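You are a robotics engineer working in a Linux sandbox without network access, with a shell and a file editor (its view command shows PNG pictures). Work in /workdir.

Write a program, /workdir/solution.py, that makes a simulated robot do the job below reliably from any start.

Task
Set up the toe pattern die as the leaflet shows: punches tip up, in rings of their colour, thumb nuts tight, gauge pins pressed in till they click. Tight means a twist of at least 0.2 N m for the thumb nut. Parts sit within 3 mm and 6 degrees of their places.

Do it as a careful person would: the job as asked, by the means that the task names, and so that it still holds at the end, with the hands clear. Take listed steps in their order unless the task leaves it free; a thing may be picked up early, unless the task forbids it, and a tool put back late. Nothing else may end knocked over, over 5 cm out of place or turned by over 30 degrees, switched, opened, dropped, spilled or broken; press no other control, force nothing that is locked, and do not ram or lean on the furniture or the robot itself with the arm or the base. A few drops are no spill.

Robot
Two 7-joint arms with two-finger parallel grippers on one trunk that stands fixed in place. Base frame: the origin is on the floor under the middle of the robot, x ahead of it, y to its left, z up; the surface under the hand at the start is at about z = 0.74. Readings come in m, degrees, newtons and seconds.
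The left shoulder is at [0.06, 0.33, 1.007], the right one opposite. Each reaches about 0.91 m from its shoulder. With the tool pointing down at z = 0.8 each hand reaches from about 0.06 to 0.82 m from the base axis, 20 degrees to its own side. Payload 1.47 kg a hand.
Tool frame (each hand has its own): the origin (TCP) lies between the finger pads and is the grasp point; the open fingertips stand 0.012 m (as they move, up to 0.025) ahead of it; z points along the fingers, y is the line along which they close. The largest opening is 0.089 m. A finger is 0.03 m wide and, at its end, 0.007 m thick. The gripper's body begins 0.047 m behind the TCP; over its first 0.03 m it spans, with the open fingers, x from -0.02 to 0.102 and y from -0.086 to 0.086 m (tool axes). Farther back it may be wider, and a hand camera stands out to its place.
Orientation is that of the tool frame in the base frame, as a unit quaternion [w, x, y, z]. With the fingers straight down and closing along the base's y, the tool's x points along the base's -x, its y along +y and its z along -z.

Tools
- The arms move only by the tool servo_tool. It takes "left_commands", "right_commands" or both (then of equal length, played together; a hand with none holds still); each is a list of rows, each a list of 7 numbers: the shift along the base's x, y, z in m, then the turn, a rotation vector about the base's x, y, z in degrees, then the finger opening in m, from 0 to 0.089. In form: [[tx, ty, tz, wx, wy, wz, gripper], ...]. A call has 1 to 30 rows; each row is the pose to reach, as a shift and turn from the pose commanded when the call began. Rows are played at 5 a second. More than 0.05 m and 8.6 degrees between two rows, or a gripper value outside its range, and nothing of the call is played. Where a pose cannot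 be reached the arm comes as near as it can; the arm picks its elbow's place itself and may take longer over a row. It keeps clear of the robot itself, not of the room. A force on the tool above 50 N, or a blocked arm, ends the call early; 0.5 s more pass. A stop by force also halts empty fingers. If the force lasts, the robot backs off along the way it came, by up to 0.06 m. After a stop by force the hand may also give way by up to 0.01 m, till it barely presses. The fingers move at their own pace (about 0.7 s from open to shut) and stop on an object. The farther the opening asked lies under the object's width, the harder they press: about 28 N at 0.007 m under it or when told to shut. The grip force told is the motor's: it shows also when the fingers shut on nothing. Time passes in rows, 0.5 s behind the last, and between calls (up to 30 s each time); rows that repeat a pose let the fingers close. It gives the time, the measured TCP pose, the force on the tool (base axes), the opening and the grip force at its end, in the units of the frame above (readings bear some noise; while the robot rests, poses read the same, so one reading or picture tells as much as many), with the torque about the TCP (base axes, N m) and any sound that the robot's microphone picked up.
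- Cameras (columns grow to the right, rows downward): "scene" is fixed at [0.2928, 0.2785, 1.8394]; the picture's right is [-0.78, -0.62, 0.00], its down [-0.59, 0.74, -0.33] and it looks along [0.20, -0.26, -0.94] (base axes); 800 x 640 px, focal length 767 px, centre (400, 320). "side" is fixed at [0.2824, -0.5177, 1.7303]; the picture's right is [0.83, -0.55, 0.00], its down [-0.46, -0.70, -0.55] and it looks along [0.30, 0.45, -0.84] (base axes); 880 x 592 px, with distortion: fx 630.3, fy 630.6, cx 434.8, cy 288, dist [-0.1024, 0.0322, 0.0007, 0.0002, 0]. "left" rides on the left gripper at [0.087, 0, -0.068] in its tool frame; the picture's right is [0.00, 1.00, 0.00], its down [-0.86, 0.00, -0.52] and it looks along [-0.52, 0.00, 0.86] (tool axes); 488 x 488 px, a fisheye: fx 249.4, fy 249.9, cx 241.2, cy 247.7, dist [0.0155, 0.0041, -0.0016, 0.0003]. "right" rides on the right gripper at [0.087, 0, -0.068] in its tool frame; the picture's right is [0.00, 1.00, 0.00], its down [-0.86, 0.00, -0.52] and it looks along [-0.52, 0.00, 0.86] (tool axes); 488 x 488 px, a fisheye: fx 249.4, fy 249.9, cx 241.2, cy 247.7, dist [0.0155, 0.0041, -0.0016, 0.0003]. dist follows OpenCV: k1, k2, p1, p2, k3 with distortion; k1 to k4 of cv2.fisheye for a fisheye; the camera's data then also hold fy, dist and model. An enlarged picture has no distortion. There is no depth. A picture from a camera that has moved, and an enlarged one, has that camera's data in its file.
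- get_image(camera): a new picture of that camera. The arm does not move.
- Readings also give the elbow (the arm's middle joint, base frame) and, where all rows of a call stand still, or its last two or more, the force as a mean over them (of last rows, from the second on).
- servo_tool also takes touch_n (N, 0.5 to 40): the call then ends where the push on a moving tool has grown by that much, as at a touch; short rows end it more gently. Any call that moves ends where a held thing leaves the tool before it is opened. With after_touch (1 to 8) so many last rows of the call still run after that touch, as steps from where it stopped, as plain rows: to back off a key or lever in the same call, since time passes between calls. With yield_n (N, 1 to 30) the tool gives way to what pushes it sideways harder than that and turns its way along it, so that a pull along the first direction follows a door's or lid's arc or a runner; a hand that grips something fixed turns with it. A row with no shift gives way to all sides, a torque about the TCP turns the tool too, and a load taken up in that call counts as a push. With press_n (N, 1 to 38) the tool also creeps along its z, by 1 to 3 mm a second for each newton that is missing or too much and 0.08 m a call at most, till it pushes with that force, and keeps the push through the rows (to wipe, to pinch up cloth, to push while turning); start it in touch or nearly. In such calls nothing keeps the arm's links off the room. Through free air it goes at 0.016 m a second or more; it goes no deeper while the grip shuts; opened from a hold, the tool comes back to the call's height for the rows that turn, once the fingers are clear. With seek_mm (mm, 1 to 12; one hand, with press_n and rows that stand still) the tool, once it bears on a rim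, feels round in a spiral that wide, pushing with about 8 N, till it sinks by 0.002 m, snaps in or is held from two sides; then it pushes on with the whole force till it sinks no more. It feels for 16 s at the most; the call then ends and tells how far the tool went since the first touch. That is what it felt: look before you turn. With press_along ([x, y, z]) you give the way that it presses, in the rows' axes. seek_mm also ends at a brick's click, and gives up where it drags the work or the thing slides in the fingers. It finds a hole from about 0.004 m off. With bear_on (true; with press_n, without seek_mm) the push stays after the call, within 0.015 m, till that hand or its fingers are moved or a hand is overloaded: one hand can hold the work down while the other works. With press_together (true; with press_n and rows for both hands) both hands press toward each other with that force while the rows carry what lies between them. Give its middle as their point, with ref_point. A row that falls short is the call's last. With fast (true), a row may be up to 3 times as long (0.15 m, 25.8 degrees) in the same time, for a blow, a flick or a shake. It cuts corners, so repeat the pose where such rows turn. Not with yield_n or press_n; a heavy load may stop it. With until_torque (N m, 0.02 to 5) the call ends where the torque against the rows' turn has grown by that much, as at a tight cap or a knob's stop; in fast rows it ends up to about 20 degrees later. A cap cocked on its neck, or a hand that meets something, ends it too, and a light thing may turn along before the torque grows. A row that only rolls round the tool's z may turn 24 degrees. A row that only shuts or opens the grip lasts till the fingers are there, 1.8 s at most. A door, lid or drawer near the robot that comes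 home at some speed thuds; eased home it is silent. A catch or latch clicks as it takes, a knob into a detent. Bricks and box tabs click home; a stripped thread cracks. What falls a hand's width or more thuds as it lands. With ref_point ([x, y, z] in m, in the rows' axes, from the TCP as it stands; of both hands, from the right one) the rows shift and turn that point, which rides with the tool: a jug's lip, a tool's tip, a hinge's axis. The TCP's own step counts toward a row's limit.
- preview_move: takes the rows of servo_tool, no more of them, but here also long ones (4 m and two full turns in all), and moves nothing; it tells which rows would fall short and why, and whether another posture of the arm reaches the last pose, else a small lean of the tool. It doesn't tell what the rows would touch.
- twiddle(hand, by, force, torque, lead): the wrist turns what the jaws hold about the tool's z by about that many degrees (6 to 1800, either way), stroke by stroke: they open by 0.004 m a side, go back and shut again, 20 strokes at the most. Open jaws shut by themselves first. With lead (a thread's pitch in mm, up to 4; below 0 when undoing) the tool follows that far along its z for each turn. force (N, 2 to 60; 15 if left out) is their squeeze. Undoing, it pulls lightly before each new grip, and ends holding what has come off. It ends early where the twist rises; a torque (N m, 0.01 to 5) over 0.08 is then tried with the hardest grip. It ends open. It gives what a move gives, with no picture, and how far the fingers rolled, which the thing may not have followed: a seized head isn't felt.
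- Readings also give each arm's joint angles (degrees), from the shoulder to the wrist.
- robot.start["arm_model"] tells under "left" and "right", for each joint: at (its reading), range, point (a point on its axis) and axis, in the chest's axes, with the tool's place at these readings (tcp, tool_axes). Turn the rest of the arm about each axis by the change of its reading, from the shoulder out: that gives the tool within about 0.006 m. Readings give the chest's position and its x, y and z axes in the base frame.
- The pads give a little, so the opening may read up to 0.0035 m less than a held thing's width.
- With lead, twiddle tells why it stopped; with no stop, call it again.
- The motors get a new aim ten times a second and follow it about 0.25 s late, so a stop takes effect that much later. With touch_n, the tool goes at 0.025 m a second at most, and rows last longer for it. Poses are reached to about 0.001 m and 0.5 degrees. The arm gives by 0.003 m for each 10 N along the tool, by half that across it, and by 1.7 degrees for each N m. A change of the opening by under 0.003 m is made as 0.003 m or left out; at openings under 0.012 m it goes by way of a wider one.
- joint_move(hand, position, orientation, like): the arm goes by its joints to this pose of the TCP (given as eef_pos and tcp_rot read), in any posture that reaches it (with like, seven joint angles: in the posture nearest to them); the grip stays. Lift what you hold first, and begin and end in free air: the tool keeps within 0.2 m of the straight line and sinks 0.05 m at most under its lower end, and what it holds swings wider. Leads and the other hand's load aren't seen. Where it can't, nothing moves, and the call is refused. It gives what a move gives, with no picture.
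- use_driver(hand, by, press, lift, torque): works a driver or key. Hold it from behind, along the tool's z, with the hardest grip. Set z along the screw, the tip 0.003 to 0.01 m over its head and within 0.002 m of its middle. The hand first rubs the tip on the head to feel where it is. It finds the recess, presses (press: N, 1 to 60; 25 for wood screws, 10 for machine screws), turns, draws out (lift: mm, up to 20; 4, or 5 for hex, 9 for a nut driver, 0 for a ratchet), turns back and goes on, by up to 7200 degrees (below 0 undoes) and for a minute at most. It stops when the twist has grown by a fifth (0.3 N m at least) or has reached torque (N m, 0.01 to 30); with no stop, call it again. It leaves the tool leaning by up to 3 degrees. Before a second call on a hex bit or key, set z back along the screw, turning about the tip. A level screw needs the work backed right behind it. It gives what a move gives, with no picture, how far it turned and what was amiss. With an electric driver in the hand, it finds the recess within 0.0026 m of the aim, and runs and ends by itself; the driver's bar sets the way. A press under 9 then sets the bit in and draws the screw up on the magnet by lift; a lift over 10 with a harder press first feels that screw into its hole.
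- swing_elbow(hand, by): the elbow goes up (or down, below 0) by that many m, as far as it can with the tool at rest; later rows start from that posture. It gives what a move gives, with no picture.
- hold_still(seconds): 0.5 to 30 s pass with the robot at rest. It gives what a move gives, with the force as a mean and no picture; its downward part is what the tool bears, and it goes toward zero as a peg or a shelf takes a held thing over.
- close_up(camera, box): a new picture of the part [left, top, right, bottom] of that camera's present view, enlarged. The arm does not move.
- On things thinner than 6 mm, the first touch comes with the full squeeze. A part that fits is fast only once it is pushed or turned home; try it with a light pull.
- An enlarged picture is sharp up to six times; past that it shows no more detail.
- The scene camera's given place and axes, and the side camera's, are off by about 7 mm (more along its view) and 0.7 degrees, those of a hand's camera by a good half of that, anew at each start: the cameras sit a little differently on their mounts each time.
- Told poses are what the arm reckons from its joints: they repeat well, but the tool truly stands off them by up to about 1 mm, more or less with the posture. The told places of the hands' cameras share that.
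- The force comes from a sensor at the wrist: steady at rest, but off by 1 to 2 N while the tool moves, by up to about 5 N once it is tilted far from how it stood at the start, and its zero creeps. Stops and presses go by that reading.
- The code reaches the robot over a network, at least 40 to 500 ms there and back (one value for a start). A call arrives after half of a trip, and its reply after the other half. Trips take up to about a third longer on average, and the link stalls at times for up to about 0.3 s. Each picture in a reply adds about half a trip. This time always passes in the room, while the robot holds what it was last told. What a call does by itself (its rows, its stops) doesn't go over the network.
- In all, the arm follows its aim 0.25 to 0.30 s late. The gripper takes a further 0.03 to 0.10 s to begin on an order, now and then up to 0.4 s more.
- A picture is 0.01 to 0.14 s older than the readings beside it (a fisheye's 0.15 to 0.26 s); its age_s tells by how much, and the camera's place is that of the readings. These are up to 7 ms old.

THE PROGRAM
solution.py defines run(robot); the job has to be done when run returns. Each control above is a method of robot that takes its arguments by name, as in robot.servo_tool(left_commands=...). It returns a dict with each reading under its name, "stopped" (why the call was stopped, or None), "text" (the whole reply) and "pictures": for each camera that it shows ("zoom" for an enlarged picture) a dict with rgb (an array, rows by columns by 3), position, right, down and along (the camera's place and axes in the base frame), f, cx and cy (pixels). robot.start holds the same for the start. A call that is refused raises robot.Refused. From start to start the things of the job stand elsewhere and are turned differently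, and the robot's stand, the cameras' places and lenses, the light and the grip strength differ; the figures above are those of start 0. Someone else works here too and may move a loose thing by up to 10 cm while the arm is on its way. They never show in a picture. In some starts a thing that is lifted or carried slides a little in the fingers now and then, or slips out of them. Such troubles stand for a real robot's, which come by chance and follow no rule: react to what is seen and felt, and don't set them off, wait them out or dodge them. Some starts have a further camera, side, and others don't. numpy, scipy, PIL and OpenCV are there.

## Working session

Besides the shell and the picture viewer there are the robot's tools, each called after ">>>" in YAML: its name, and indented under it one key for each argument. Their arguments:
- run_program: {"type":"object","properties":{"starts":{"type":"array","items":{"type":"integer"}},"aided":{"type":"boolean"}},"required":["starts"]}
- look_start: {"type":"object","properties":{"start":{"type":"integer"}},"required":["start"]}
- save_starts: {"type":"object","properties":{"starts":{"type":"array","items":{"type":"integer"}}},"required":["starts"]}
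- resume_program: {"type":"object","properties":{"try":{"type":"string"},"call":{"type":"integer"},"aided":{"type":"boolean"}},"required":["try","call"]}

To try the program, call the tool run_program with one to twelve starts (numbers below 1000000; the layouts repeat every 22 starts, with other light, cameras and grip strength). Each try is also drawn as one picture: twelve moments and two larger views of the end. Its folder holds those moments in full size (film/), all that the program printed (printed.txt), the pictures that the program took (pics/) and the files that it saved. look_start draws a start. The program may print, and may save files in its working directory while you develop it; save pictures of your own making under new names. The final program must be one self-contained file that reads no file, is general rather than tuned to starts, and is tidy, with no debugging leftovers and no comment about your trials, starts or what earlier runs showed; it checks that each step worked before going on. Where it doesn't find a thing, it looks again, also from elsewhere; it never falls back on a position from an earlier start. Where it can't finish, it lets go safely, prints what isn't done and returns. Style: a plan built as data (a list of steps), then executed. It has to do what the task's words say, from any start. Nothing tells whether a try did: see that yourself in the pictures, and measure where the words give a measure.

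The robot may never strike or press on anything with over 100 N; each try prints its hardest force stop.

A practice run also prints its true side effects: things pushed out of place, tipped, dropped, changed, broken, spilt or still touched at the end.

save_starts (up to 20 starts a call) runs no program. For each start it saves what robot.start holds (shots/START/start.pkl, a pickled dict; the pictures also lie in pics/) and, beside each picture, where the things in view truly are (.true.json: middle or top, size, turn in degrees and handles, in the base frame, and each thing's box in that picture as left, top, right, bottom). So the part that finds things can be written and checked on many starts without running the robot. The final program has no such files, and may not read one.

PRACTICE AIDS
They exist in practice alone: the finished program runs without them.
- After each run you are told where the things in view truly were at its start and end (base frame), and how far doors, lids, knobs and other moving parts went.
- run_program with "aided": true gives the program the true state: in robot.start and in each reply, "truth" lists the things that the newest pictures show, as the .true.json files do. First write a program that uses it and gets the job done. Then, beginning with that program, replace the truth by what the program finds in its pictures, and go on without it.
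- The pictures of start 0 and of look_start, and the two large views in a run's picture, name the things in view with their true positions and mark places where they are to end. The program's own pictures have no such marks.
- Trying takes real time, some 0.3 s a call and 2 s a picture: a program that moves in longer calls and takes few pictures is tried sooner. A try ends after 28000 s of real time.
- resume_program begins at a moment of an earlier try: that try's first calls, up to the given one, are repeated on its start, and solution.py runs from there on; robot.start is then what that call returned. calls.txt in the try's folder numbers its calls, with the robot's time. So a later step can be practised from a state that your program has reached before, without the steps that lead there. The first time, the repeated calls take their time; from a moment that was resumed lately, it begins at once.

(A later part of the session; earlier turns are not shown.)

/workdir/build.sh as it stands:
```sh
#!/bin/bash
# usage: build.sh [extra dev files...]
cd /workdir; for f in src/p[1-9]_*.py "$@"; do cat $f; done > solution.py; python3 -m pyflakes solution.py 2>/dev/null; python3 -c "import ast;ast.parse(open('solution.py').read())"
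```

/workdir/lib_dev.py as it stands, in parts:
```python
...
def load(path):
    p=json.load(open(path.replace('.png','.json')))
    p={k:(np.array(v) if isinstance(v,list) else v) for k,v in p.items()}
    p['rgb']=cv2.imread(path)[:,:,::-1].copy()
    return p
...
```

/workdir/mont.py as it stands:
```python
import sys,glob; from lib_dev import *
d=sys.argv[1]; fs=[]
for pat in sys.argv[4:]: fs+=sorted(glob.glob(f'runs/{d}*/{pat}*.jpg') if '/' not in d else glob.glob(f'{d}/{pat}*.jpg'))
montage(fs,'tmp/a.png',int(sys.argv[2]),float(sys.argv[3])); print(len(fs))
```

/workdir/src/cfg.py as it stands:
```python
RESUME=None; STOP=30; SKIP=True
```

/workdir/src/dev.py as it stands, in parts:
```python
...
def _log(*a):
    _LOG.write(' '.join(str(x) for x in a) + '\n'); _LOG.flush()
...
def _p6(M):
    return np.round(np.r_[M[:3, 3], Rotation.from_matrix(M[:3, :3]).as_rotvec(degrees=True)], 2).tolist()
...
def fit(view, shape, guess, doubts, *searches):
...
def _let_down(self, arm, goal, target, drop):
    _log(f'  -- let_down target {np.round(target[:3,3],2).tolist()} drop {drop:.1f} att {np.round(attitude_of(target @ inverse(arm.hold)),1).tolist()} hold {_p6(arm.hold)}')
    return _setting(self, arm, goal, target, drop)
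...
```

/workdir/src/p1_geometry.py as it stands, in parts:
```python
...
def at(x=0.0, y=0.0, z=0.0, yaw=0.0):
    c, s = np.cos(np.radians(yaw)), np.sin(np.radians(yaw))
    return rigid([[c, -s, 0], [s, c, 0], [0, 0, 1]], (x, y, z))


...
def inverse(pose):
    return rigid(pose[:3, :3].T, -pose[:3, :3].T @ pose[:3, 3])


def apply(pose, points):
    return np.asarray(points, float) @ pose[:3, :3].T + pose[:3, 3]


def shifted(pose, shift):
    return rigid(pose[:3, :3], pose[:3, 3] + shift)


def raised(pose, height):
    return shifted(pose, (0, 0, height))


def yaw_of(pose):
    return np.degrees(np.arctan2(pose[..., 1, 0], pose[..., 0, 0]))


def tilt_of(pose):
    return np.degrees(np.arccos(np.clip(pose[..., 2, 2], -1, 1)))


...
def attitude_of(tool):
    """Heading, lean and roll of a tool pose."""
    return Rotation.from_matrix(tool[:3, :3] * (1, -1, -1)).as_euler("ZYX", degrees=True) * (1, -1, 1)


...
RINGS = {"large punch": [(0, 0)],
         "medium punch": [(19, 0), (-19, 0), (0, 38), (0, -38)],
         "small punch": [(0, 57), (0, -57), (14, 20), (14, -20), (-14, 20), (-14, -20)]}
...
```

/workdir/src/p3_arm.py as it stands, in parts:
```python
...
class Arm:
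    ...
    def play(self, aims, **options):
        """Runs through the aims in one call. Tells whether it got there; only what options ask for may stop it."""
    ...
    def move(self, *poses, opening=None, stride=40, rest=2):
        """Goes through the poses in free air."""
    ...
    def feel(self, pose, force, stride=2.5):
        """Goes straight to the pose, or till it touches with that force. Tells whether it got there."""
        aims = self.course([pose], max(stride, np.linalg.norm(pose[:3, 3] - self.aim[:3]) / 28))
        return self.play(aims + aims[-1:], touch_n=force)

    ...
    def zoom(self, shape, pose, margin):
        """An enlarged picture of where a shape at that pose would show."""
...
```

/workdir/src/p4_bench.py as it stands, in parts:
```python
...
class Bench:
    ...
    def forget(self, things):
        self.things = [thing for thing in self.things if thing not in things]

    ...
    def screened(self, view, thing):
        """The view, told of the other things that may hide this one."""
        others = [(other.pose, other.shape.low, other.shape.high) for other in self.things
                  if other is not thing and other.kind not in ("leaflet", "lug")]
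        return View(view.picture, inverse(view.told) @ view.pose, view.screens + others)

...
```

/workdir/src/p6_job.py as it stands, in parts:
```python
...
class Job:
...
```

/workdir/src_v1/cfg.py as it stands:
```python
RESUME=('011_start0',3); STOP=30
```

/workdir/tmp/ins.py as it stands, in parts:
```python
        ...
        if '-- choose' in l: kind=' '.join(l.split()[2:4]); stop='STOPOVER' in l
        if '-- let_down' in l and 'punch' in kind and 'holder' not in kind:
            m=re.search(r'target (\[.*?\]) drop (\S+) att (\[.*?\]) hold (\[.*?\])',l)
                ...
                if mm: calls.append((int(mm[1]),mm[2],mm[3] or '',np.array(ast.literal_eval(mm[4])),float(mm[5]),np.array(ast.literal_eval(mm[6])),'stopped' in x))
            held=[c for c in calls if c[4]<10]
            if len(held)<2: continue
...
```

View /workdir/tmp/a.png

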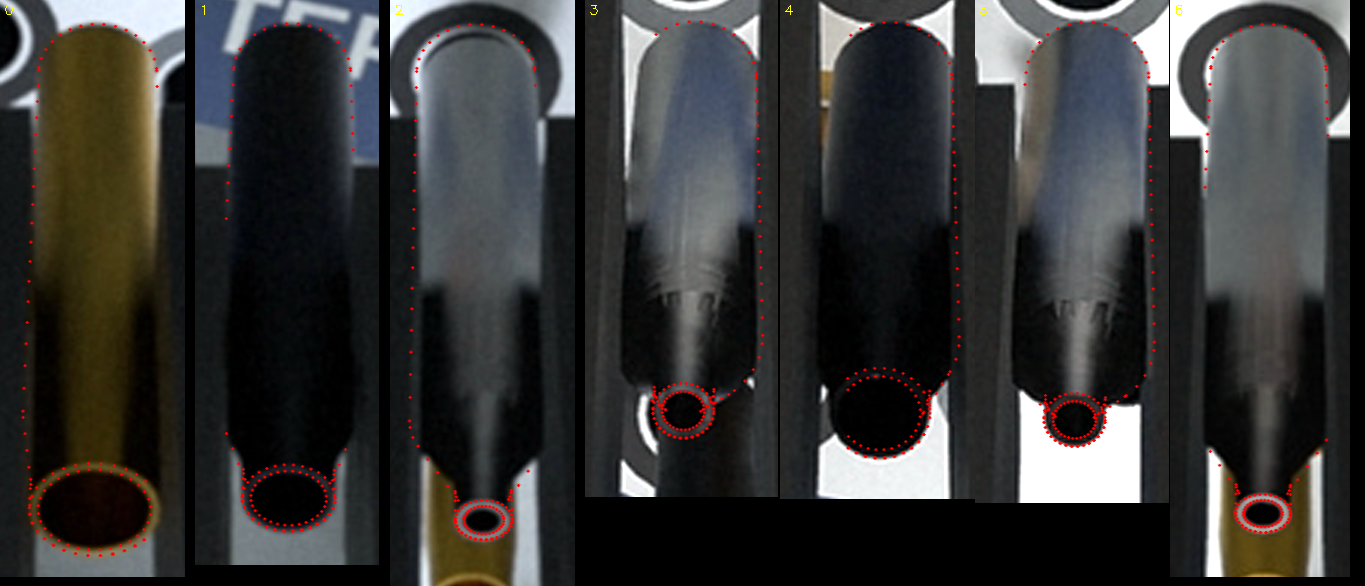

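```bash
cd /workdir; cat > tmp/insexp.py <<'E'

def _ld(self, arm, goal, target, drop):
    if arm.load.kind not in RINGS: return _let_down(self, arm, goal, target, drop)
    def height(): return (arm.pose @ arm.hold)[2, 3] - target[2, 3]
    def peek(tag):
        thing = arm.load
        turn = at(yaw=np.degrees(np.arctan2(arm.hold[1, 0], -arm.hold[1, 1])))
        thing.pose = arm.pose @ arm.hold @ turn
        v = arm.zoom(thing.shape, thing.pose, 6)
        f = fit(v, thing.shape, thing.pose, (0.7, 1, 2.5, 1, 4, 0), (0, 1, 2, 0, 0, 0), (0, 0, 0, 1, 3, 0))
        self.bench.things.append(arm.load)
        g = fit(self.bench.screened(v, goal.guide), goal.guide.shape, goal.guide.pose, (2, 2, 0.5, 0.2, 0.2, 1), (2.5, 2.5, 0, 0, 0, 0))
        self.bench.forget([arm.load])
        t = g.pose @ inverse(goal.guide.pose) @ self._pose
        H = at(yaw=-yaw_of(arm.pose))
        eye = v.pose[:3, 3]; foot = f.pose[:3, 3]; rim = t[:3, 3] + (0, 0, goal.mouth)
        on = eye + (foot - eye) * (rim[2] - eye[2]) / (foot[2] - eye[2])
        _log(f'  ** {tag} height {height()-goal.mouth:.2f} F{arm.force} foot-rim {apply(H, foot - rim).round(2)} onplane {apply(H, on - rim).round(2)} target moved {apply(H, t[:3,3]-target[:3,3]).round(2)} hold moved {apply(H, foot-thing.pose[:3,3]).round(2)} tilt {tilt_of(f.pose):.1f}')
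        return on - rim
    _log(f'  -- let_down target {np.round(target[:3,3],2).tolist()} drop {drop:.1f} att {np.round(attitude_of(target @ inverse(arm.hold)),1).tolist()} hold {_p6(arm.hold)}')
    arm.move(raised(target, goal.mouth + 3) @ inverse(arm.hold), stride=10)
    peek('hover')
    for k in range(5):
        ok = arm.feel(raised(arm.aimed, drop - height()), 5)
        if height() < goal.drop + 1.5:
            _log('  ** in', k, arm.force); return True
        e = peek('touch')
        arm.move(shifted(arm.pose, (-e[0], -e[1], 3)))
        peek('again')
    return False
Job.let_down = _ld
_sight = Job.sight
def _sight2(self, arm, goal, pose):
    self._pose = pose
    return _sight(self, arm, goal, pose)
Job.sight = _sight2
E
echo "RESUME=('020_start43',2); STOP=8; SKIP=True" > src/cfg.py; ./build.sh src/dev.py src/devrun.py src/cfg.py tmp/insexp.py; grep "state 2 " runs/020_start43/log.txt runs/020_start32/log.txt
```

```text
runs/020_start43/log.txt:==== state 2 at call 86, real 181 s, cpu 20 s
runs/020_start32/log.txt:==== state 2 at call 76, real 144 s, cpu 19 s
```

>>> resume_program:
  try: "020_start43"
  call: 86

```text
start 43: the program ran to its end; ended at 395 s after 133 calls; force stops 0; side effects: none; picture: runs/021_start43/film.png
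truly, at the start (base frame, m): backing plate middle [0.723, 0.317, 0.762], turned -88.0 degrees; punch holder middle [0.813, 0.32, 0.769], turned -88.0 degrees; stripper plate middle [0.633, 0.314, 0.763], turned -88.0 degrees; large punch middle [0.491, -0.313, 0.765], turned -97.0 degrees; medium punch middle [0.462, -0.229, 0.765], turned -97.0 degrees; medium punch middle [0.487, -0.353, 0.765], turned -97.0 degrees; medium punch middle [0.536, -0.279, 0.765], turned -97.0 degrees; medium punch middle [0.442, -0.388, 0.765], turned -97.0 degrees; small punch middle [0.457, -0.269, 0.765], turned -97.0 degrees; small punch middle [0.452, -0.309, 0.765], turned -97.0 degrees; small punch middle [0.447, -0.348, 0.765], turned -97.0 degrees; small punch middle [0.501, -0.234, 0.765], turned -97.0 degrees; small punch middle [0.496, -0.274, 0.765], turned -97.0 degrees; small punch middle [0.482, -0.393, 0.765], turned -97.0 degrees; urethane spring middle [0.882, -0.335, 0.748], turned 46.0 degrees; urethane spring middle [0.622, -0.375, 0.748], turned -170.0 degrees
truly, at the end (base frame, m): backing plate middle [0.617, -0.01, 0.762], turned -90.0 degrees; punch holder middle [0.617, -0.01, 0.773], turned -90.0 degrees; stripper plate middle [0.633, 0.314, 0.763], turned -88.0 degrees; large punch middle [0.617, -0.01, 0.784], turned -74.0 degrees; medium punch middle [0.598, -0.009, 0.784], turned -73.0 degrees; medium punch middle [0.617, 0.028, 0.784], turned -60.0 degrees; medium punch middle [0.617, -0.048, 0.784], turned -75.0 degrees; medium punch middle [0.636, -0.009, 0.784], turned -58.0 degrees; small punch middle [0.617, 0.048, 0.784], turned -12.0 degrees; small punch middle [0.452, -0.307, 0.765], turned -97.0 degrees; small punch middle [0.447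, -0.347, 0.765], turned -97.0 degrees; small punch middle [0.501, -0.233, 0.765], turned -97.0 degrees; small punch middle [0.496, -0.273, 0.765], turned -97.0 degrees; small punch middle [0.481, -0.392, 0.765], turned -97.0 degrees; urethane spring middle [0.882, -0.335, 0.748], turned 46.0 degrees; urethane spring middle [0.622, -0.375, 0.748], turned -170.0 degrees
#219 ENDED at step 8 t=394
```

```bash
cd /workdir; grep -E "\*\*|let_down|touch_n" runs/021_start43/log.txt | cut -c1-230; python3 mont.py 021_start43 4 0.7 $(grep -B2 -E "\*\* (hover|touch)" runs/021_start43/log.txt | grep -o "f0[0-9]*_[0-9]*_[a-z]*_punch " | head -12)
```

```text
  #93 t205 servo r 6 {'touch_n': 5} p[491.7, -312.6, 792.7] g19.6 F[-0.4, 0.4, 0.4] j[6, 10, -3, 136, 0, 33, -5] ey-0.32 
  -- let_down target [617.69, -8.66, 764.73] drop 0.0 att [29.5, -0.0, 1.1] hold [0.08, -0.86, 48.18, 177.2, 23.65, -0.26]
  ** hover height 2.81 F[-0.5  0.5  0. ] foot-rim [ 0.41 -0.37  3.04] onplane [-1.89 -0.31  0.  ] target moved [ 0.2   0.25 -0.21] hold moved [0.06 0.   0.02] tilt 0.6
  #102 t219 servo r 10 {'touch_n': 5} p[618.4, -10.0, 828.8] g8.1 F[-0.7, 0.3, 0.2] j[23, 42, 8, 79, -5, 58, 2] ey-0.23 ["stopped in row 5 (right hand): the force on the tool changed by as much as was asked; the commanded pose now
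  ** touch height -2.09 F[-0.7  0.3  0.2] foot-rim [-0.61  0.2  -2.49] onplane [1.28 0.14 0.  ] target moved [0.49 0.02 0.12] hold moved [-0.17  0.09 -0.28] tilt 0.1
  ** again height 1.51 F[-0.3  0.4  0.3] foot-rim [-1.26 -0.49  1.26] onplane [-2.21 -0.46  0.  ] target moved [ 0.25  0.21 -0.45] hold moved [-0.25 -0.08 -0.7 ] tilt 0.0
  #106 t224 servo r 9 {'touch_n': 5} p[617.5, -10.5, 812.7] g8.1 F[-0.4, 0.6, 0.2] j[23, 43, 8, 80, -5, 56, 3] ey-0.23 
  ** in 1 [-0.4  0.6  0.2]
  #115 t238 servo r 6 {'touch_n': 5} p[447.6, -387.4, 793.7] g20.0 F[-0.3, 0.6, 0.1] j[0, 4, -8, 145, 1, 30, -1] ey-0.34 
  -- let_down target [636.73, -8.8, 764.79] drop 0.0 att [29.3, -0.3, 0.9] hold [-5.16, -0.33, 49.24, 178.99, -0.09, -0.5]
  ** hover height 2.84 F[-0.2  0.   0.2] foot-rim [-0.33  0.05  3.57] onplane [-3.24  0.12  0.  ] target moved [-0.03  0.33 -0.2 ] hold moved [0.34 0.4  0.54] tilt 0.3
  #124 t254 servo r 10 {'touch_n': 5} p[641.7, -7.3, 814.2] g8.1 F[-0.4, 0.2, 0.0] j[22, 49, 9, 70, -6, 61, 2] ey-0.22 
  ** in 0 [-0.4  0.2  0. ]
  #133 t268 servo r 6 {'touch_n': 5} p[457.6, -228.1, 793.3] g19.6 F[-0.4, 0.3, -0.1] j[10, 7, 3, 141, -1, 31, 8] ey-0.31 
  -- let_down target [598.61, -8.79, 764.57] drop 0.0 att [29.6, -0.2, 1.0] hold [4.48, -0.47, 49.18, 177.36, 23.64, -0.51]
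  ** hover height 3.25 F[-0.2  0.4 -0.1] foot-rim [ 0.22 -0.41  3.94] onplane [-2.63 -0.35  0.  ] target moved [0.45 0.17 0.01] hold moved [0.28 0.32 0.7 ] tilt 0.3
  #142 t282 servo r 10 {'touch_n': 5} p[596.1, -11.7, 829.6] g8.1 F[-0.7, 0.5, 0.4] j[21, 38, 11, 86, -7, 56, 5] ey-0.24 ["stopped in row 5 (right hand): the force on the tool changed by as much as was asked; the commanded pose no
  ** touch height -2.15 F[-0.7  0.5  0.4] foot-rim [ 0.23 -0.15 -1.48] onplane [ 1.31 -0.17  0.  ] target moved [ 0.49 -0.02  0.02] hold moved [0.   0.01 0.69] tilt 0.3
  ** again height 1.15 F[-0.3  0.4 -0.1] foot-rim [-0.48  0.07  1.56] onplane [-1.62  0.1   0.  ] target moved [ 0.61  0.41 -0.04] hold moved [0.3  0.6  0.38] tilt 0.1
  #146 t287 servo r 9 {'touch_n': 5} p[595.2, -11.9, 813.5] g8.1 F[-0.3, 0.4, 0.2] j[21, 39, 11, 87, -7, 54, 5] ey-0.24 
  ** in 1 [-0.3  0.4  0.2]
  #155 t300 servo r 6 {'touch_n': 5} p[486.9, -351.7, 793.1] g20.0 F[-0.1, 0.5, 0.2] j[0, 9, -2, 137, 0, 32, 4] ey-0.33 
  -- let_down target [617.93, 29.65, 764.82] drop 0.0 att [29.4, -0.2, 0.9] hold [-0.19, -0.7, 48.7, 178.97, 0.07, -0.24]
  ** hover height 3.00 F[-1.   0.1  0.5] foot-rim [ 0.24 -0.17  3.52] onplane [-2.45 -0.1   0.  ] target moved [ 0.25  0.1  -0.25] hold moved [ 0.13 -0.02  0.27] tilt 0.3
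  #164 t315 servo r 10 {'touch_n': 5} p[619.5, 28.8, 829.1] g8.1 F[-0.3, -0.1, -0.4] j[24, 47, 12, 70, -9, 62, 7] ey-0.22 ["stopped in row 5 (right hand): the force on the tool changed by as much as was asked; the commanded pose n
  ** touch height -2.40 F[-0.3 -0.1 -0.4] foot-rim [-0.68  0.21 -2.37] onplane [1.16 0.16 0.  ] target moved [ 0.35  0.1  -0.1 ] hold moved [-0.77  0.43 -0.07] tilt 1.9
  ** again height 1.20 F[-0.3  0.5 -0.3] foot-rim [ 2.19 -0.01  1.42] onplane [1.13 0.02 0.  ] target moved [ 0.07  0.08 -0.19] hold moved [2.65 0.84 0.03] tilt 3.6
  #168 t321 servo r 9 {'touch_n': 5} p[618.7, 27.8, 813.1] g8.1 F[-0.2, 0.3, 0.5] j[24, 48, 12, 71, -9, 60, 7] ey-0.21 
  ** in 1 [-0.2  0.3  0.5]
  #177 t334 servo r 6 {'touch_n': 5} p[536.3, -277.0, 793.3] g19.6 F[0.0, 0.6, 0.1] j[3, 17, 3, 126, -2, 35, 0] ey-0.32 
  -- let_down target [617.81, -46.61, 764.51] drop 0.0 att [29.5, 0.4, 0.9] hold [-0.62, -0.57, 48.87, 177.38, 23.49, 0.48]
  ** hover height 3.42 F[-0.3  0.6  0.2] foot-rim [-0.3   0.18  3.25] onplane [-2.73  0.25  0.  ] target moved [0.19 0.17 0.09] hold moved [ 0.34  0.21 -0.08] tilt 0.3
  #186 t348 servo r 10 {'touch_n': 5} p[618.5, -47.6, 829.0] g8.1 F[0.0, 0.7, -0.4] j[17, 38, 11, 86, -7, 55, 1] ey-0.25 ["stopped in row 5 (right hand): the force on the tool changed by as much as was asked; the commanded pose no
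  ** touch height -2.38 F[ 0.   0.7 -0.4] foot-rim [-0.7   0.31 -2.38] onplane [1.09 0.26 0.  ] target moved [0.08 0.01 0.29] hold moved [-0.53  0.16  0.29] tilt 1.0
  ** again height 0.82 F[ 0.   0.6 -0.2] foot-rim [-1.25  0.63  0.92] onplane [-1.93  0.65  0.  ] target moved [0.2  0.1  0.03] hold moved [-0.04  0.16  0.12] tilt 0.7
  #190 t353 servo r 9 {'touch_n': 5} p[617.8, -48.4, 812.9] g8.1 F[-0.1, 0.2, 0.3] j[17, 39, 11, 87, -8, 53, 1] ey-0.25 
  ** in 1 [-0.1  0.2  0.3]
  #199 t367 servo r 6 {'touch_n': 5} p[457.8, -266.3, 793.1] g20.0 F[0.1, 0.2, 0.0] j[4, 6, 5, 142, -1, 31, 2] ey-0.32 
  -- let_down target [617.35, 48.57, 765.06] drop 0.0 att [89.5, -0.9, -0.0] hold [-0.09, -0.32, 49.41, -178.34, -23.58, 1.23]
  ** hover height 3.34 F[-0.2  0.4 -0.1] foot-rim [1.17 0.64 3.01] onplane [-1.13  0.68  0.  ] target moved [ 0.01 -0.04 -0.56] hold moved [ 0.8   0.67 -0.89] tilt 1.6
  #208 t381 servo r 10 {'touch_n': 5} p[617.5, 49.4, 829.9] g8.1 F[-0.2, 0.0, 0.2] j[23, 51, 18, 65, -16, 65, -47] ey-0.21 ["stopped in row 6 (right hand): the force on the tool changed by as much as was asked; the commanded pose 
  ** touch height -2.56 F[-0.2  0.   0.2] foot-rim [-0.06 -0.7  -2.68] onplane [ 2.01 -0.71  0.  ] target moved [ 0.13 -0.24 -0.2 ] hold moved [-0.04 -1.05 -0.32] tilt 0.6
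  ** again height 0.94 F[ 0.   0.6 -0.1] foot-rim [0.15 0.45 1.1 ] onplane [-0.68  0.46  0.  ] target moved [ 0.22 -0.31 -0.47] hold moved [ 2.2  -0.48 -0.31] tilt 3.0
  #212 t386 servo r 9 {'touch_n': 5} p[616.9, 47.3, 830.9] g8.1 F[-0.2, 0.3, 0.0] j[23, 50, 18, 66, -16, 65, -47] ey-0.21 ["stopped in row 4 (right hand): the force on the tool changed by as much as was asked; the commanded pose n
  ** touch height -1.56 F[-0.2  0.3  0. ] foot-rim [-2.56  0.01 -1.75] onplane [-1.2  0.   0. ] target moved [-0.08  0.34 -0.35] hold moved [-0.64 -0.33 -0.54] tilt 0.2
  ** again height 1.74 F[0.3 0.6 0.2] foot-rim [ 0.61 -0.12  1.8 ] onplane [-0.76 -0.11  0.  ] target moved [ 0.1   0.46 -0.48] hold moved [ 1.54 -0.48 -0.42] tilt 2.4
  #216 t391 servo r 9 {'touch_n': 5} p[617.1, 48.7, 814.5] g8.1 F[0.1, 0.7, 0.1] j[23, 52, 17, 66, -16, 63, -47] ey-0.21 
  ** in 2 [0.1 0.7 0.1]
12
```

View /workdir/tmp/a.png

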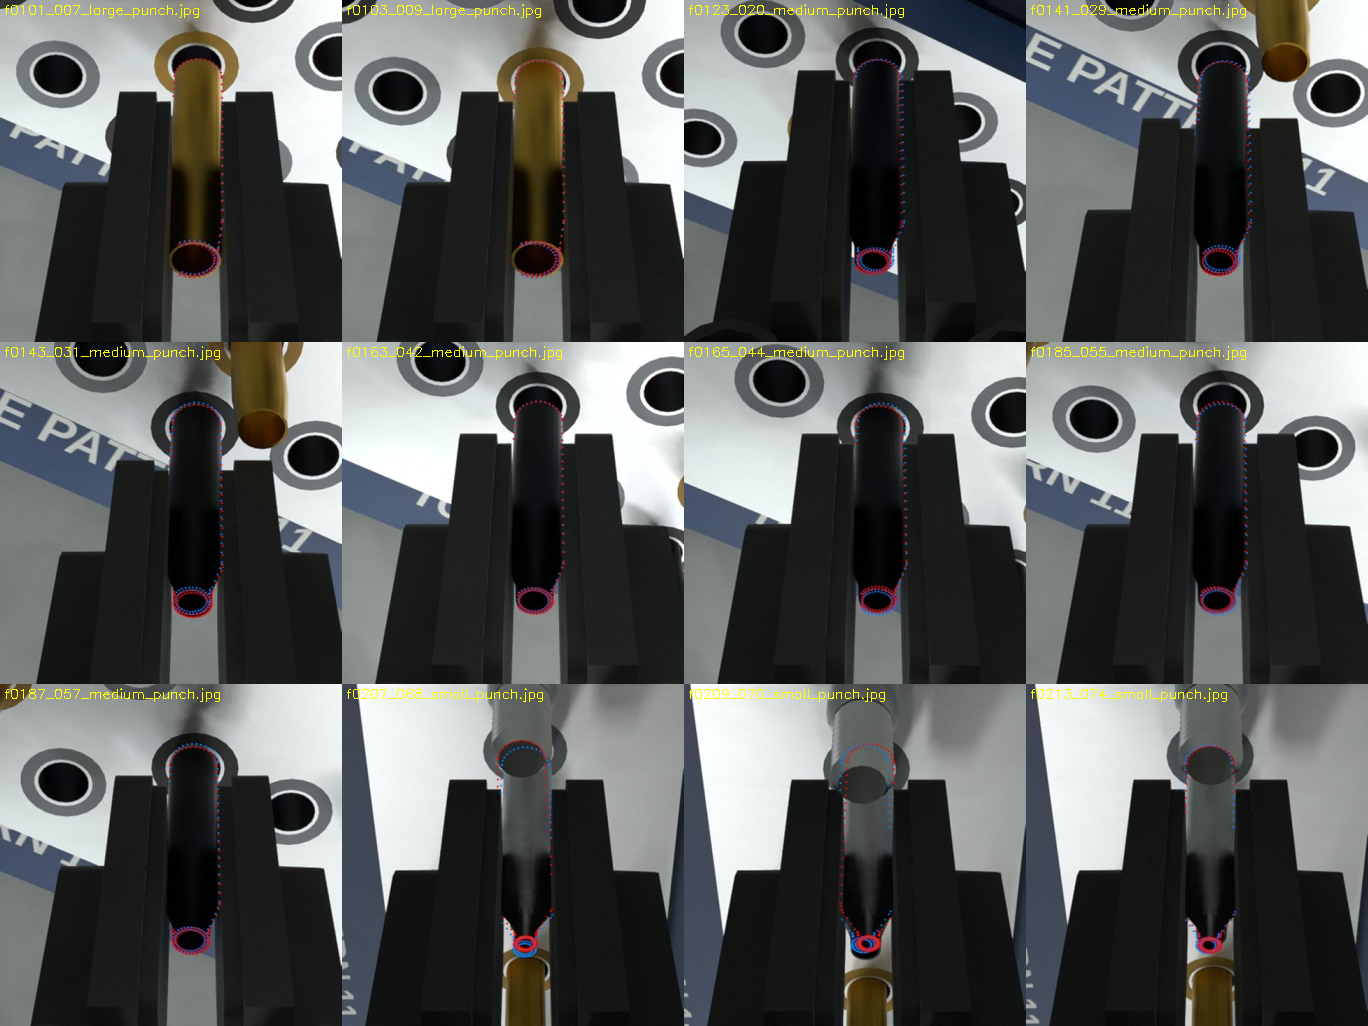

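```bash
cd /workdir; cat > tmp/insexp2.py <<'E'

def _ld(self, arm, goal, target, drop):
    def foot(): return apply(H, (arm.pose @ arm.hold)[:3, 3] - target[:3, 3] - (0, 0, goal.mouth)).round(2)
    H = at(yaw=-yaw_of(arm.pose))
    for off in [(0, 9), (-3, 0), (-2.5, 0), (-2, 0), (-1.5, 0), (-1, 0), (-.5, 0), (0, 0), (.5, 0), (1, 0), (1.5, 0), (2, 0), (3, 0)] + [(-1, y) for y in (-2, -1.5, -1, -.5, .5, 1, 1.5, 2)]:
        o = apply(inverse(H), (*off, 0))
        arm.move(shifted(target, o + (0, 0, goal.mouth + 2)) @ inverse(arm.hold), stride=10)
        a = foot()
        arm.move(raised(arm.aimed, -7), stride=3, rest=0)
        arm.play([arm.aim] * 3)
        _log('  **', off, a, foot(), arm.force)
        arm.move(raised(arm.aimed, 7), stride=4, rest=0)
    raise KeyError
Job.let_down = _ld
E
./build.sh src/dev.py src/devrun.py src/cfg.py tmp/insexp2.py
```

```text
(no output)
```

>>> resume_program:
  try: "020_start43"
  call: 86

```text
start 43: the program ran to its end; ended at 334 s after 97 calls; force stops 0; side effects: die punch large is still touched; picture: runs/022_start43/film.png
truly, at the start (base frame, m): backing plate middle [0.723, 0.317, 0.762], turned -88.0 degrees; punch holder middle [0.813, 0.32, 0.769], turned -88.0 degrees; stripper plate middle [0.633, 0.314, 0.763], turned -88.0 degrees; large punch middle [0.491, -0.313, 0.765], turned -97.0 degrees; medium punch middle [0.462, -0.229, 0.765], turned -97.0 degrees; medium punch middle [0.487, -0.353, 0.765], turned -97.0 degrees; medium punch middle [0.536, -0.279, 0.765], turned -97.0 degrees; medium punch middle [0.442, -0.388, 0.765], turned -97.0 degrees; small punch middle [0.457, -0.269, 0.765], turned -97.0 degrees; small punch middle [0.452, -0.309, 0.765],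 turned -97.0 degrees; small punch middle [0.447, -0.348, 0.765], turned -97.0 degrees; small punch middle [0.501, -0.234, 0.765], turned -97.0 degrees; small punch middle [0.496, -0.274, 0.765], turned -97.0 degrees; small punch middle [0.482, -0.393, 0.765], turned -97.0 degrees; urethane spring middle [0.882, -0.335, 0.748], turned 46.0 degrees; urethane spring middle [0.622, -0.375, 0.748], turned -170.0 degrees
truly, at the end (base frame, m): backing plate middle [0.617, -0.01, 0.762], turned -90.0 degrees; punch holder middle [0.617, -0.011, 0.773], turned -90.0 degrees; stripper plate middle [0.633, 0.314, 0.763], turned -88.0 degrees; large punch middle [0.616, -0.008, 0.805], turned -75.0 degrees; medium punch middle [0.462, -0.229, 0.765], turned -97.0 degrees; medium punch middle [0.486, -0.353, 0.765], turned -97.0 degrees; medium punch middle [0.536, -0.279, 0.765], turned -97.0 degrees; medium punch middle [0.442, -0.388, 0.765], turned -97.0 degrees; small punch middle [0.457, -0.269, 0.765], turned -97.0 degrees; small punch middle [0.452, -0.308, 0.765], turned -97.0 degrees; small punch middle [0.447, -0.348, 0.765], turned -97.0 degrees; small punch middle [0.501, -0.234, 0.765], turned -97.0 degrees; small punch middle [0.496, -0.274, 0.765], turned -97.0 degrees; small punch middle [0.482, -0.393, 0.765], turned -97.0 degrees; urethane spring middle [0.882, -0.335, 0.748], turned 46.0 degrees; urethane spring middle [0.622, -0.375, 0.748], turned -170.0 degrees
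#183   ~~~~~~~~~~~~~^^^^^^^^^
  File "solution.py", line 1410, in carry_out
    return self.persist(action)
           ~~~~~~~~~~~~^^^^^^^^
  File "solution.py", line 1399, in persist
    action(attempt)
    ~~~~~~^^^^^^^^^
  File "solution.py", line 1409, in action
    self.do(step)
    ~~~~~~~^^^^^^
  File "solution.py", line 1375, in do
    self.bring(step)
    ~~~~~~~~~~^^^^^^
  File "solution.py", line 1336, in bring
    self.put(grasp.arm, place)
    ~~~~~~~~^^^^^^^^^^^^^^^^^^
  File "solution.py", line 1297, in put
    if self.let_down(arm, goal, target, setting.drop):
       ~~~~~~~~~~~~~^^^^^^^^^^^^^^^^^^^^^^^^^^^^^^^^^
  File "solution.py", line 1582, in _ld
    raise KeyError
KeyError
```

```bash
cd /workdir; grep -E "\*\*|>>" runs/022_start43/log.txt | cut -c1-200
```

```text
  ** (0, 9) [-0.02  8.86  2.  ] [ 0.95  8.74 -1.3 ] [-1.3 -0.9  5.1]
  ** (-3, 0) [-3.66 -0.31  2.4 ] [-2.54  0.11 -5.3 ] [0.9 1.7 0. ]
  ** (-2.5, 0) [-3.12 -0.16  1.8 ] [-2.45 -0.19 -4.9 ] [-0.2  0.   0.4]
  ** (-2, 0) [-1.57 -0.68  1.8 ] [-1.69 -0.27 -5.2 ] [0.  0.  0.3]
  ** (-1.5, 0) [-2.14 -0.25  1.5 ] [-1.59 -0.1  -4.7 ] [-0.2 -0.1  0.2]
  ** (-1, 0) [-0.98 -0.44  1.7 ] [-1.19 -0.01 -1.99] [-2.5 -1.1  5. ]
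  ** (-0.5, 0) [-0.43 -0.06  1.7 ] [ 0.54 -0.14 -1.01] [-1.  -0.3  5.6]
  ** (0, 0) [ 0.44 -0.14  1.9 ] [ 1.12 -0.13 -1.31] [-1.  -0.5  5.4]
  ** (0.5, 0) [0.36 0.13 1.8 ] [ 1.23 -0.11 -1.5 ] [-1.1 -0.5  4.6]
  ** (1, 0) [ 0.85 -0.03  1.8 ] [ 1.82  0.13 -1.3 ] [-1.7 -0.8  5.8]
  ** (1.5, 0) [1.25 0.09 2.1 ] [ 2.5  -0.33 -1.51] [-0.9 -0.6  5.1]
  ** (2, 0) [ 1.74 -0.07  1.6 ] [ 3.17 -0.16 -1.2 ] [-1.5 -0.3  5.6]
  ** (3, 0) [ 3.38 -0.42  2.5 ] [ 3.98 -0.36 -1.21] [-1.3 -0.2  5.5]
  ** (-1, -2) [-0.7  -2.37  1.7 ] [ 0.35 -2.13 -1.2 ] [-1.2 -0.3  4.6]
  ** (-1, -1.5) [-0.34 -1.32  1.7 ] [ 0.17 -1.23 -1.2 ] [-1.6  0.1  4.7]
  ** (-1, -1) [-0.65 -1.26  2.1 ] [ 0.3  -1.39 -1.31] [-1.1  0.   5.6]
  ** (-1, -0.5) [-1.25  0.12  2.4 ] [-1.08 -0.01 -5.6 ] [-0.7  0.8 -0.1]
  ** (-1, 0.5) [-1.22 -0.24  1.7 ] [-1.   0.3 -2.1] [-1.9 -1.   4.8]
  ** (-1, 1) [-0.63  1.03  1.8 ] [ 0.39  1.08 -1.2 ] [-0.8 -0.4  5.9]
  ** (-1, 1.5) [-0.8   1.5   1.61] [-0.09  1.61 -1.4 ] [-1.5 -0.4  6. ]
  ** (-1, 2) [-1.19  1.83  1.71] [-0.28  2.49 -1.29] [-0.8 -0.1  4.2]
>>   ~~~~~~~~~~~~~^^^^^^^^^
```

```bash
cd /workdir; sed -e "s/and 'punch' in kind and 'holder' not in kind/and not kind.endswith('punch')/; s/held=\[c for c in calls if c\[4\]<10\]/held=[c for c in calls if abs(c[4]-calls[0][4])<2][:3]; held=held if len(held)>2 and 'seek' in held[2][2] else held[:2]/" tmp/ins.py > tmp/ins2.py; python3 tmp/ins2.py runs/020_start{23,25,30,43,33,35,27} runs/018_start{0,11,15,16,17,3} | sort -k4,4 | cut -c1-190
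```

```text
_start0 45 l backi   lean   0.3 drop  6.0            dz1 -55.0 dz -55.0 d [-0.3  0.1] ['0.92', '1.00'] [-1.06, -0.66, -3.99, 0.25, -0.24, 0.34] conf 0.89
_start3 47 l backi   lean   0.2 drop  9.0            dz1 -51.4 dz -51.4 d [-0.2  0.1] ['0.92', '0.98'] [0.67, -0.3, -0.02, 0.02, 0.16, -0.33] conf 0.93
start11 48 l backi   lean  10.8 drop  9.0            dz1 -52.6 dz -52.6 d [-0.5  0. ] ['0.90', '1.00'] [0.31, 2.01, -0.48, 0.24, -0.01, -0.05] conf 0.89
start15 46 l backi   lean   0.0 drop  6.0            dz1 -55.4 dz -55.4 d [-0.  -0.4] ['0.93', '0.99'] [-1.09, 0.23, 0.21, 0.07, -0.15, 0.01] conf 0.91
start16 48 l backi   lean  18.6 drop  9.0            dz1 -52.1 dz -52.1 d [ 0.  -0.2] ['0.81', '0.98'] [0.41, -0.2, -0.94, -0.4, 0.55, -0.01] conf 0.85
start17 46 l backi   lean  23.3 drop  9.0            dz1 -52.3 dz -52.3 d [0.8 0.3] ['0.74', '1.00'] [-0.53, -0.89, -0.33, 0.05, 0.19, -0.03] conf 0.80
start23 49 l backi   lean  11.3 drop  9.0            dz1 -52.8 dz -52.8 d [ 0.4 -0.6] ['0.95', '0.98'] [-0.59, 2.16, 0.13, -0.05, -0.26, -0.58] conf 0.95
start25 56 l backi   lean   0.3 drop  6.0            dz1 -55.1 dz -55.1 d [-0.3 -0.2] ['0.89', '0.95'] [0.59, -0.15, 0.52, 0.02, 0.39, 0.1] conf 0.89
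start27 47 l backi   lean   0.1 drop  9.0            dz1 -52.5 dz -52.5 d [0.4 0. ] ['0.90', '0.98'] [0.32, 0.41, -0.48, 0.09, -0.22, 0.15] conf 0.95
start30 50 l backi   lean   0.1 drop  6.0            dz1 -54.6 dz -54.6 d [-0.6 -0.4] ['0.90', '0.98'] [-1.01, -0.13, 0.13, -0.0, 0.03, 0.13] conf 0.88
start33 61 l backi   lean  10.5 drop  9.0            dz1 -51.5 dz -51.5 d [-0.4 -0.4] ['0.85', '0.99'] [0.09, 1.69, -0.77, 0.56, 0.18, -0.09] conf 0.92
start35 48 l backi   lean   0.2 drop  6.0            dz1 -54.5 dz -54.5 d [ 0.2 -0.5] ['0.91', '0.98'] [-0.05, 1.58, -4.07, 0.02, -0.29, 0.24] conf 0.85
start43 51 l backi   lean   0.4 drop  6.0            dz1 -54.7 dz -54.7 d [0.1 0.1] ['0.84', '0.98'] [-1.46, 0.33, -0.06, -0.01, 0.1, 0.04] conf 0.84
start15 385 r gauge   lean  14.9 drop  0.0            dz1 -17.1 dz -17.1 d [0.3 0.4] ['0.91', '0.99'] [-0.16, -0.07, -0.8, 0.74, -0.37, 0.0] conf 0.80
start15 411 r gauge   lean  14.7 drop  0.0            dz1 -18.2 dz -18.2 d [0.2 0.1] ['0.94', '1.00'] [-0.13, -0.26, -0.68, 0.37, -0.26, 0.0] conf 0.76
start15 435 r gauge   lean  14.8 drop  0.0            dz1  -8.1 dz  -8.1 d [0.2 0.7] ['0.89', '0.98'] [-0.65, -0.07, -0.82, 0.82, -0.16, 0.0] conf 0.84
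start15 465 l gauge   lean   7.2 drop  0.0            dz1  -7.8 dz  -7.8 d [0.3 0.1] ['0.97', '0.93'] [-0.74, 0.41, -0.66, 0.63, 0.14, -0.0] conf 0.82
start15 492 l gauge   lean   6.5 drop  0.0            dz1  -8.0 dz  -8.0 d [-0.   0.2] ['0.92', '0.92'] [0.22, -0.16, -0.95, 0.13, -0.36, 0.0] conf 0.83
start15 520 l gauge   lean   6.6 drop  0.0            dz1  -7.4 dz  -7.4 d [-0.3 -0.1] ['0.96', '0.93'] [-0.16, 0.06, -0.35, 0.2, -0.19, 0.0] conf 0.82
start23 416 r gauge   lean   6.5 drop  0.0 touch      dz1 -10.6 dz -10.6 d [ 1.3 -0.5] ['0.82', '0.89'] [-0.15, 0.41, -0.28, -0.93, -0.3, -0.0] conf 0.78
start23 441 r gauge   lean  -0.3 drop  0.0 touch seek dz1  -4.3 dz  -6.3 d [-1.1 -0.3] ['0.80', '0.59'] [0.26, 0.22, -0.01, -0.92, -0.17, -0.0] conf 
start25 382 l gauge   lean   1.6 drop  0.0 touch      dz1  -9.3 dz  -9.3 d [-0.1  0.2] ['0.80', '0.68'] [-0.18, -0.34, 0.01, 0.06, -0.35, 0.0] conf 0.87
start25 410 r gauge   lean  10.9 drop  0.0 touch      dz1 -10.6 dz -10.6 d [ 0.5 -0.3] ['0.71', '0.96'] [0.49, 0.18, -0.13, -0.95, -0.16, -0.0] conf 0.87
start30 379 r gauge   lean  -0.4 drop  0.0 touch      dz1 -10.2 dz -10.2 d [0.1 0.4] ['0.82', '0.85'] [-0.06, -0.42, -0.48, -0.3, -0.32, -0.0] conf 0.91
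start30 406 r gauge   lean  -0.3 drop  0.0 touch seek dz1  -6.1 dz -18.2 d [0.7 0.5] ['0.83', '0.56'] [-0.15, -0.53, 0.15, -0.33, -0.21, -0.0] conf 0.88
start43 418 r gauge   lean   3.8 drop  0.0 touch seek dz1  -4.5 dz -15.8 d [-0.6  1.5] ['0.79', '0.92'] [0.16, 0.7, -0.55, -0.8, -0.07, -0.0] conf 0.89
start43 441 r gauge   lean  -0.0 drop  0.0 touch seek dz1  -4.1 dz  -5.7 d [1.4 2.5] ['0.78', '0.58'] [0.59, 0.53, 0.41, -0.94, -0.24, -0.0] conf 0.91
_start0 61 l punch   lean   0.1 drop  0.0            dz1 -56.2 dz -56.2 d [-0.1 -0.1] ['0.86', '1.00'] [-1.33, -0.04, 0.04, 0.2, -0.09, 0.09] conf 0.96
_start3 62 l punch S lean   0.1 drop  0.0            dz1  -3.0 dz  -3.0 d [-0.2 -0.1] ['0.86'] [0.94, 0.27, 1.09, 0.04, 0.05, -0.03] conf 0.88
_start3 78 l punch   lean   0.1 drop  0.0            dz1 -56.1 dz -56.1 d [-0.2 -0.4] ['0.87', '0.97'] [1.01, 0.0, -0.38, -0.01, 0.07, -0.09] conf 0.95
start11 66 l punch   lean  10.7 drop  3.0            dz1 -54.3 dz -54.3 d [ 0.4 -0.2] ['0.89', '1.00'] [0.26, 2.35, -0.83, 0.11, 0.06, -0.01] conf 0.98
start15 62 l punch   lean   0.2 drop  0.0 touch seek dz1  -4.5 dz -57.1 d [ 1.4 -5. ] ['0.89', '0.78'] [-1.17, -0.06, -0.07, 0.11, -0.0, 0.06] conf 0.98
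start16 64 l punch   lean  23.2 drop  3.0            dz1 -54.8 dz -54.8 d [ 0.4 -0.2] ['0.87', '0.95'] [0.31, -0.27, -0.36, -0.08, 0.0, -0.01] conf 0.98
start17 62 l punch   lean  23.1 drop  3.0            dz1 -53.9 dz -53.9 d [ 0.4 -0.3] ['0.88', '1.00'] [-0.51, 0.17, -0.48, -0.06, 0.06, 0.1] conf 0.98
start23 68 l punch S lean  -0.0 drop  0.0            dz1  -2.8 dz  -2.8 d [-0.  -0.4] ['0.96'] [-0.56, -0.44, 0.24, -0.0, 0.1, -0.01] conf 0.98
start23 85 l punch   lean  11.1 drop  3.0            dz1 -54.4 dz -54.4 d [0.1 0.1] ['0.83', '0.93'] [-0.45, 1.11, -0.37, 0.01, -0.05, -0.01] conf 0.98
start25 71 l punch S lean   0.1 drop  0.0            dz1  -4.3 dz  -4.3 d [-0.1  0.2] ['0.77'] [0.33, -0.43, -0.4, 0.05, 0.04, -0.02] conf 0.84
start25 87 l punch   lean   0.0 drop  0.0            dz1 -56.8 dz -56.8 d [-0.2 -0.4] ['0.80', '0.96'] [0.45, 0.17, -0.25, 0.12, 0.04, -0.02] conf 0.79
start27 63 l punch   lean  -0.5 drop  0.0 touch      dz1 -54.6 dz -54.6 d [-0.3  1.4] ['0.89', '0.82'] [0.4, 0.57, 0.07, -0.01, -0.01, 0.08] conf 0.98
start30 66 l punch   lean  -0.1 drop  0.0            dz1 -56.4 dz -56.4 d [0.4 0.2] ['0.88', '0.94'] [-0.8, -0.17, 0.15, -0.04, -0.13, 0.12] conf 0.98
start33 79 l punch   lean  11.0 drop  3.0 touch seek dz1  -4.0 dz -56.4 d [ 3.9 -0.7] ['0.85', '0.86'] [-0.16, 1.82, 0.01, 0.04, 0.31, -0.23] conf 0.96
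start35 66 l punch   lean  15.0 drop  3.0            dz1 -54.1 dz -54.1 d [-0.1  0.4] ['0.82', '0.95'] [-0.24, 1.49, 0.22, 0.08, -0.14, -0.07] conf 0.81
start43 66 l punch S lean  -0.0 drop  0.0            dz1  -3.1 dz  -3.1 d [-0.1 -0.6] ['0.48'] [-1.7, 3.7, -3.59, 0.84, -0.4, -0.49] conf 0.88
start43 82 l punch   lean   0.2 drop  0.0            dz1 -56.3 dz -56.3 d [-0.4 -0.2] ['0.82', '0.97'] [-1.2, 0.44, -0.1, 0.18, 0.02, 0.06] conf 0.87
start15 275 r sprin   lean  11.2 drop  0.0            dz1 -38.6 dz -38.6 d [0.4 0.6] ['0.93', '0.98'] [-0.67, -1.0, -0.1, -0.11, 0.17, 0.0] conf 0.98
start15 288 r sprin S lean  51.0 drop  0.0            dz1  -3.2 dz  -3.2 d [-0.3 -0.1] ['0.93'] [0.04, -0.53, -0.18, 0.01, -0.05, 0.0] conf 1.00
start15 302 r sprin   lean   0.2 drop  0.0            dz1 -38.8 dz -38.8 d [ 0.9 -0.2] ['0.93', '0.95'] [-0.5, -1.05, -0.4, 0.35, 0.22, -0.0] conf 0.98
start23 298 r sprin   lean   1.8 drop  0.0            dz1 -38.9 dz -38.9 d [-0.5 -0.3] ['0.88', '0.96'] [0.4, 1.31, -0.28, 0.12, 0.02, -0.0] conf 0.92
start23 314 r sprin   lean  -0.0 drop  0.0            dz1 -39.3 dz -39.3 d [ 0.2 -0.2] ['0.90', '0.97'] [0.73, 0.84, -0.21, -0.06, -0.06, -0.0] conf 0.93
start25 294 r sprin   lean  15.0 drop  0.0            dz1 -39.2 dz -39.2 d [ 0.4 -0.3] ['0.84', '0.98'] [0.12, 0.95, -0.14, 0.14, 0.15, -0.0] conf 0.97
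start25 310 r sprin   lean   0.1 drop  0.0            dz1 -38.6 dz -38.6 d [ 0.4 -0. ] ['0.85', '0.96'] [0.85, 0.87, -0.13, 0.13, 0.0, -0.0] conf 0.99
start30 276 r sprin   lean   4.4 drop  0.0            dz1 -39.3 dz -39.3 d [ 0.2 -0.4] ['0.84', '0.95'] [-0.89, -0.63, 0.03, 0.15, 0.29, -0.0] conf 0.94
start30 292 r sprin   lean   2.2 drop  0.0            dz1 -39.2 dz -39.2 d [ 0.4 -0.1] ['0.88', '0.96'] [-0.63, -0.59, -0.16, -0.2, 0.19, 0.0] conf 0.96
start43 295 r sprin   lean   0.0 drop  0.0            dz1 -38.7 dz -38.7 d [0.4 0.3] ['0.95', '0.89'] [0.63, 0.6, 2.35, -0.12, 0.49, 0.0] conf 0.93
start43 311 r sprin   lean  28.9 drop  0.0            dz1 -39.2 dz -39.2 d [-0.3 -0.5] ['0.98', '0.98'] [-0.23, 0.3, 1.95, 0.28, -1.7, 0.0] conf 0.90
start15 318 l strip   lean  -0.1 drop  0.0            dz1 -22.3 dz -22.3 d [0.7 0.3] ['0.81', '0.99'] [-1.2, -0.49, -0.7, 0.14, 0.2, 0.34] conf 0.77
start23 332 l strip   lean  10.8 drop  0.0            dz1 -22.2 dz -22.2 d [-0.1  0.2] ['0.70', '0.99'] [0.07, 1.38, 0.03, 0.11, 0.04, 0.06] conf 0.72
start25 327 l strip   lean  -0.0 drop  0.0            dz1 -22.3 dz -22.3 d [0.2 0.2] ['0.83', '0.90'] [0.77, -0.16, 0.7, -0.08, 0.09, 0.03] conf 0.87
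start30 309 l strip   lean  -0.2 drop  0.0            dz1 -22.7 dz -22.7 d [ 0.2 -0. ] ['0.79', '1.00'] [-1.07, -0.45, 0.04, -0.05, 0.03, 0.02] conf 0.77
start43 328 l strip   lean   0.1 drop  0.0            dz1 -22.2 dz -22.2 d [0.1 0.2] ['0.79', '0.76'] [-1.51, -0.04, 0.24, -0.1, -0.35, -0.14] conf 0.88
start15 334 r thumb   lean   7.5 drop  0.0            dz1  -8.8 dz  -8.8 d [ 0.2 -0.1] ['0.82', '0.90'] [-1.15, -0.99, -0.51, -0.17, 0.53, 0.0] conf 0.83
start15 359 r thumb   lean  11.5 drop  0.0            dz1  -8.7 dz  -8.7 d [0.1 0.3] ['0.82', '0.98'] [-0.31, -0.86, -1.02, -0.04, 0.54, 0.0] conf 0.71
start23 351 r thumb   lean   2.4 drop  0.0            dz1  -9.2 dz  -9.2 d [-0.   0.1] ['0.85', '0.88'] [-0.93, 1.31, -0.93, 0.26, 0.09, 0.0] conf 0.85
start23 390 l thumb   lean  19.7 drop  0.0            dz1  -9.8 dz  -9.8 d [0.5 0.8] ['0.85', '1.00'] [-0.17, 0.2, -0.49, -0.16, 0.64, 0.0] conf 0.73
start25 356 r thumb   lean  16.4 drop  0.0            dz1  -9.6 dz  -9.6 d [-0.1 -0.3] ['0.91', '0.99'] [-0.41, 0.81, -0.82, 0.17, 1.2, -0.0] conf 0.79
start30 326 r thumb   lean   0.6 drop  0.0            dz1  -9.0 dz  -9.0 d [0. 0.] ['0.85', '0.96'] [-0.59, -0.34, -0.81, 0.11, 0.64, -0.0] conf 0.92
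start30 354 r thumb   lean   0.7 drop  0.0            dz1  -9.2 dz  -9.2 d [0.1 0.2] ['0.91', '0.96'] [-0.81, -0.26, -0.62, 0.09, 0.61, -0.0] conf 0.83
start43 367 r thumb   lean   0.3 drop  0.0            dz1  -8.9 dz  -8.9 d [-0.2  0.1] ['0.83', '0.94'] [-0.41, 1.0, -0.12, -0.27, 0.62, 0.0] conf 0.91
start43 393 r thumb   lean   0.2 drop  0.0            dz1  -8.5 dz  -8.5 d [ 0.3 -0.3] ['0.83', '0.96'] [-0.3, 1.03, -0.25, 0.3, 0.3, -0.0] conf 0.90
```

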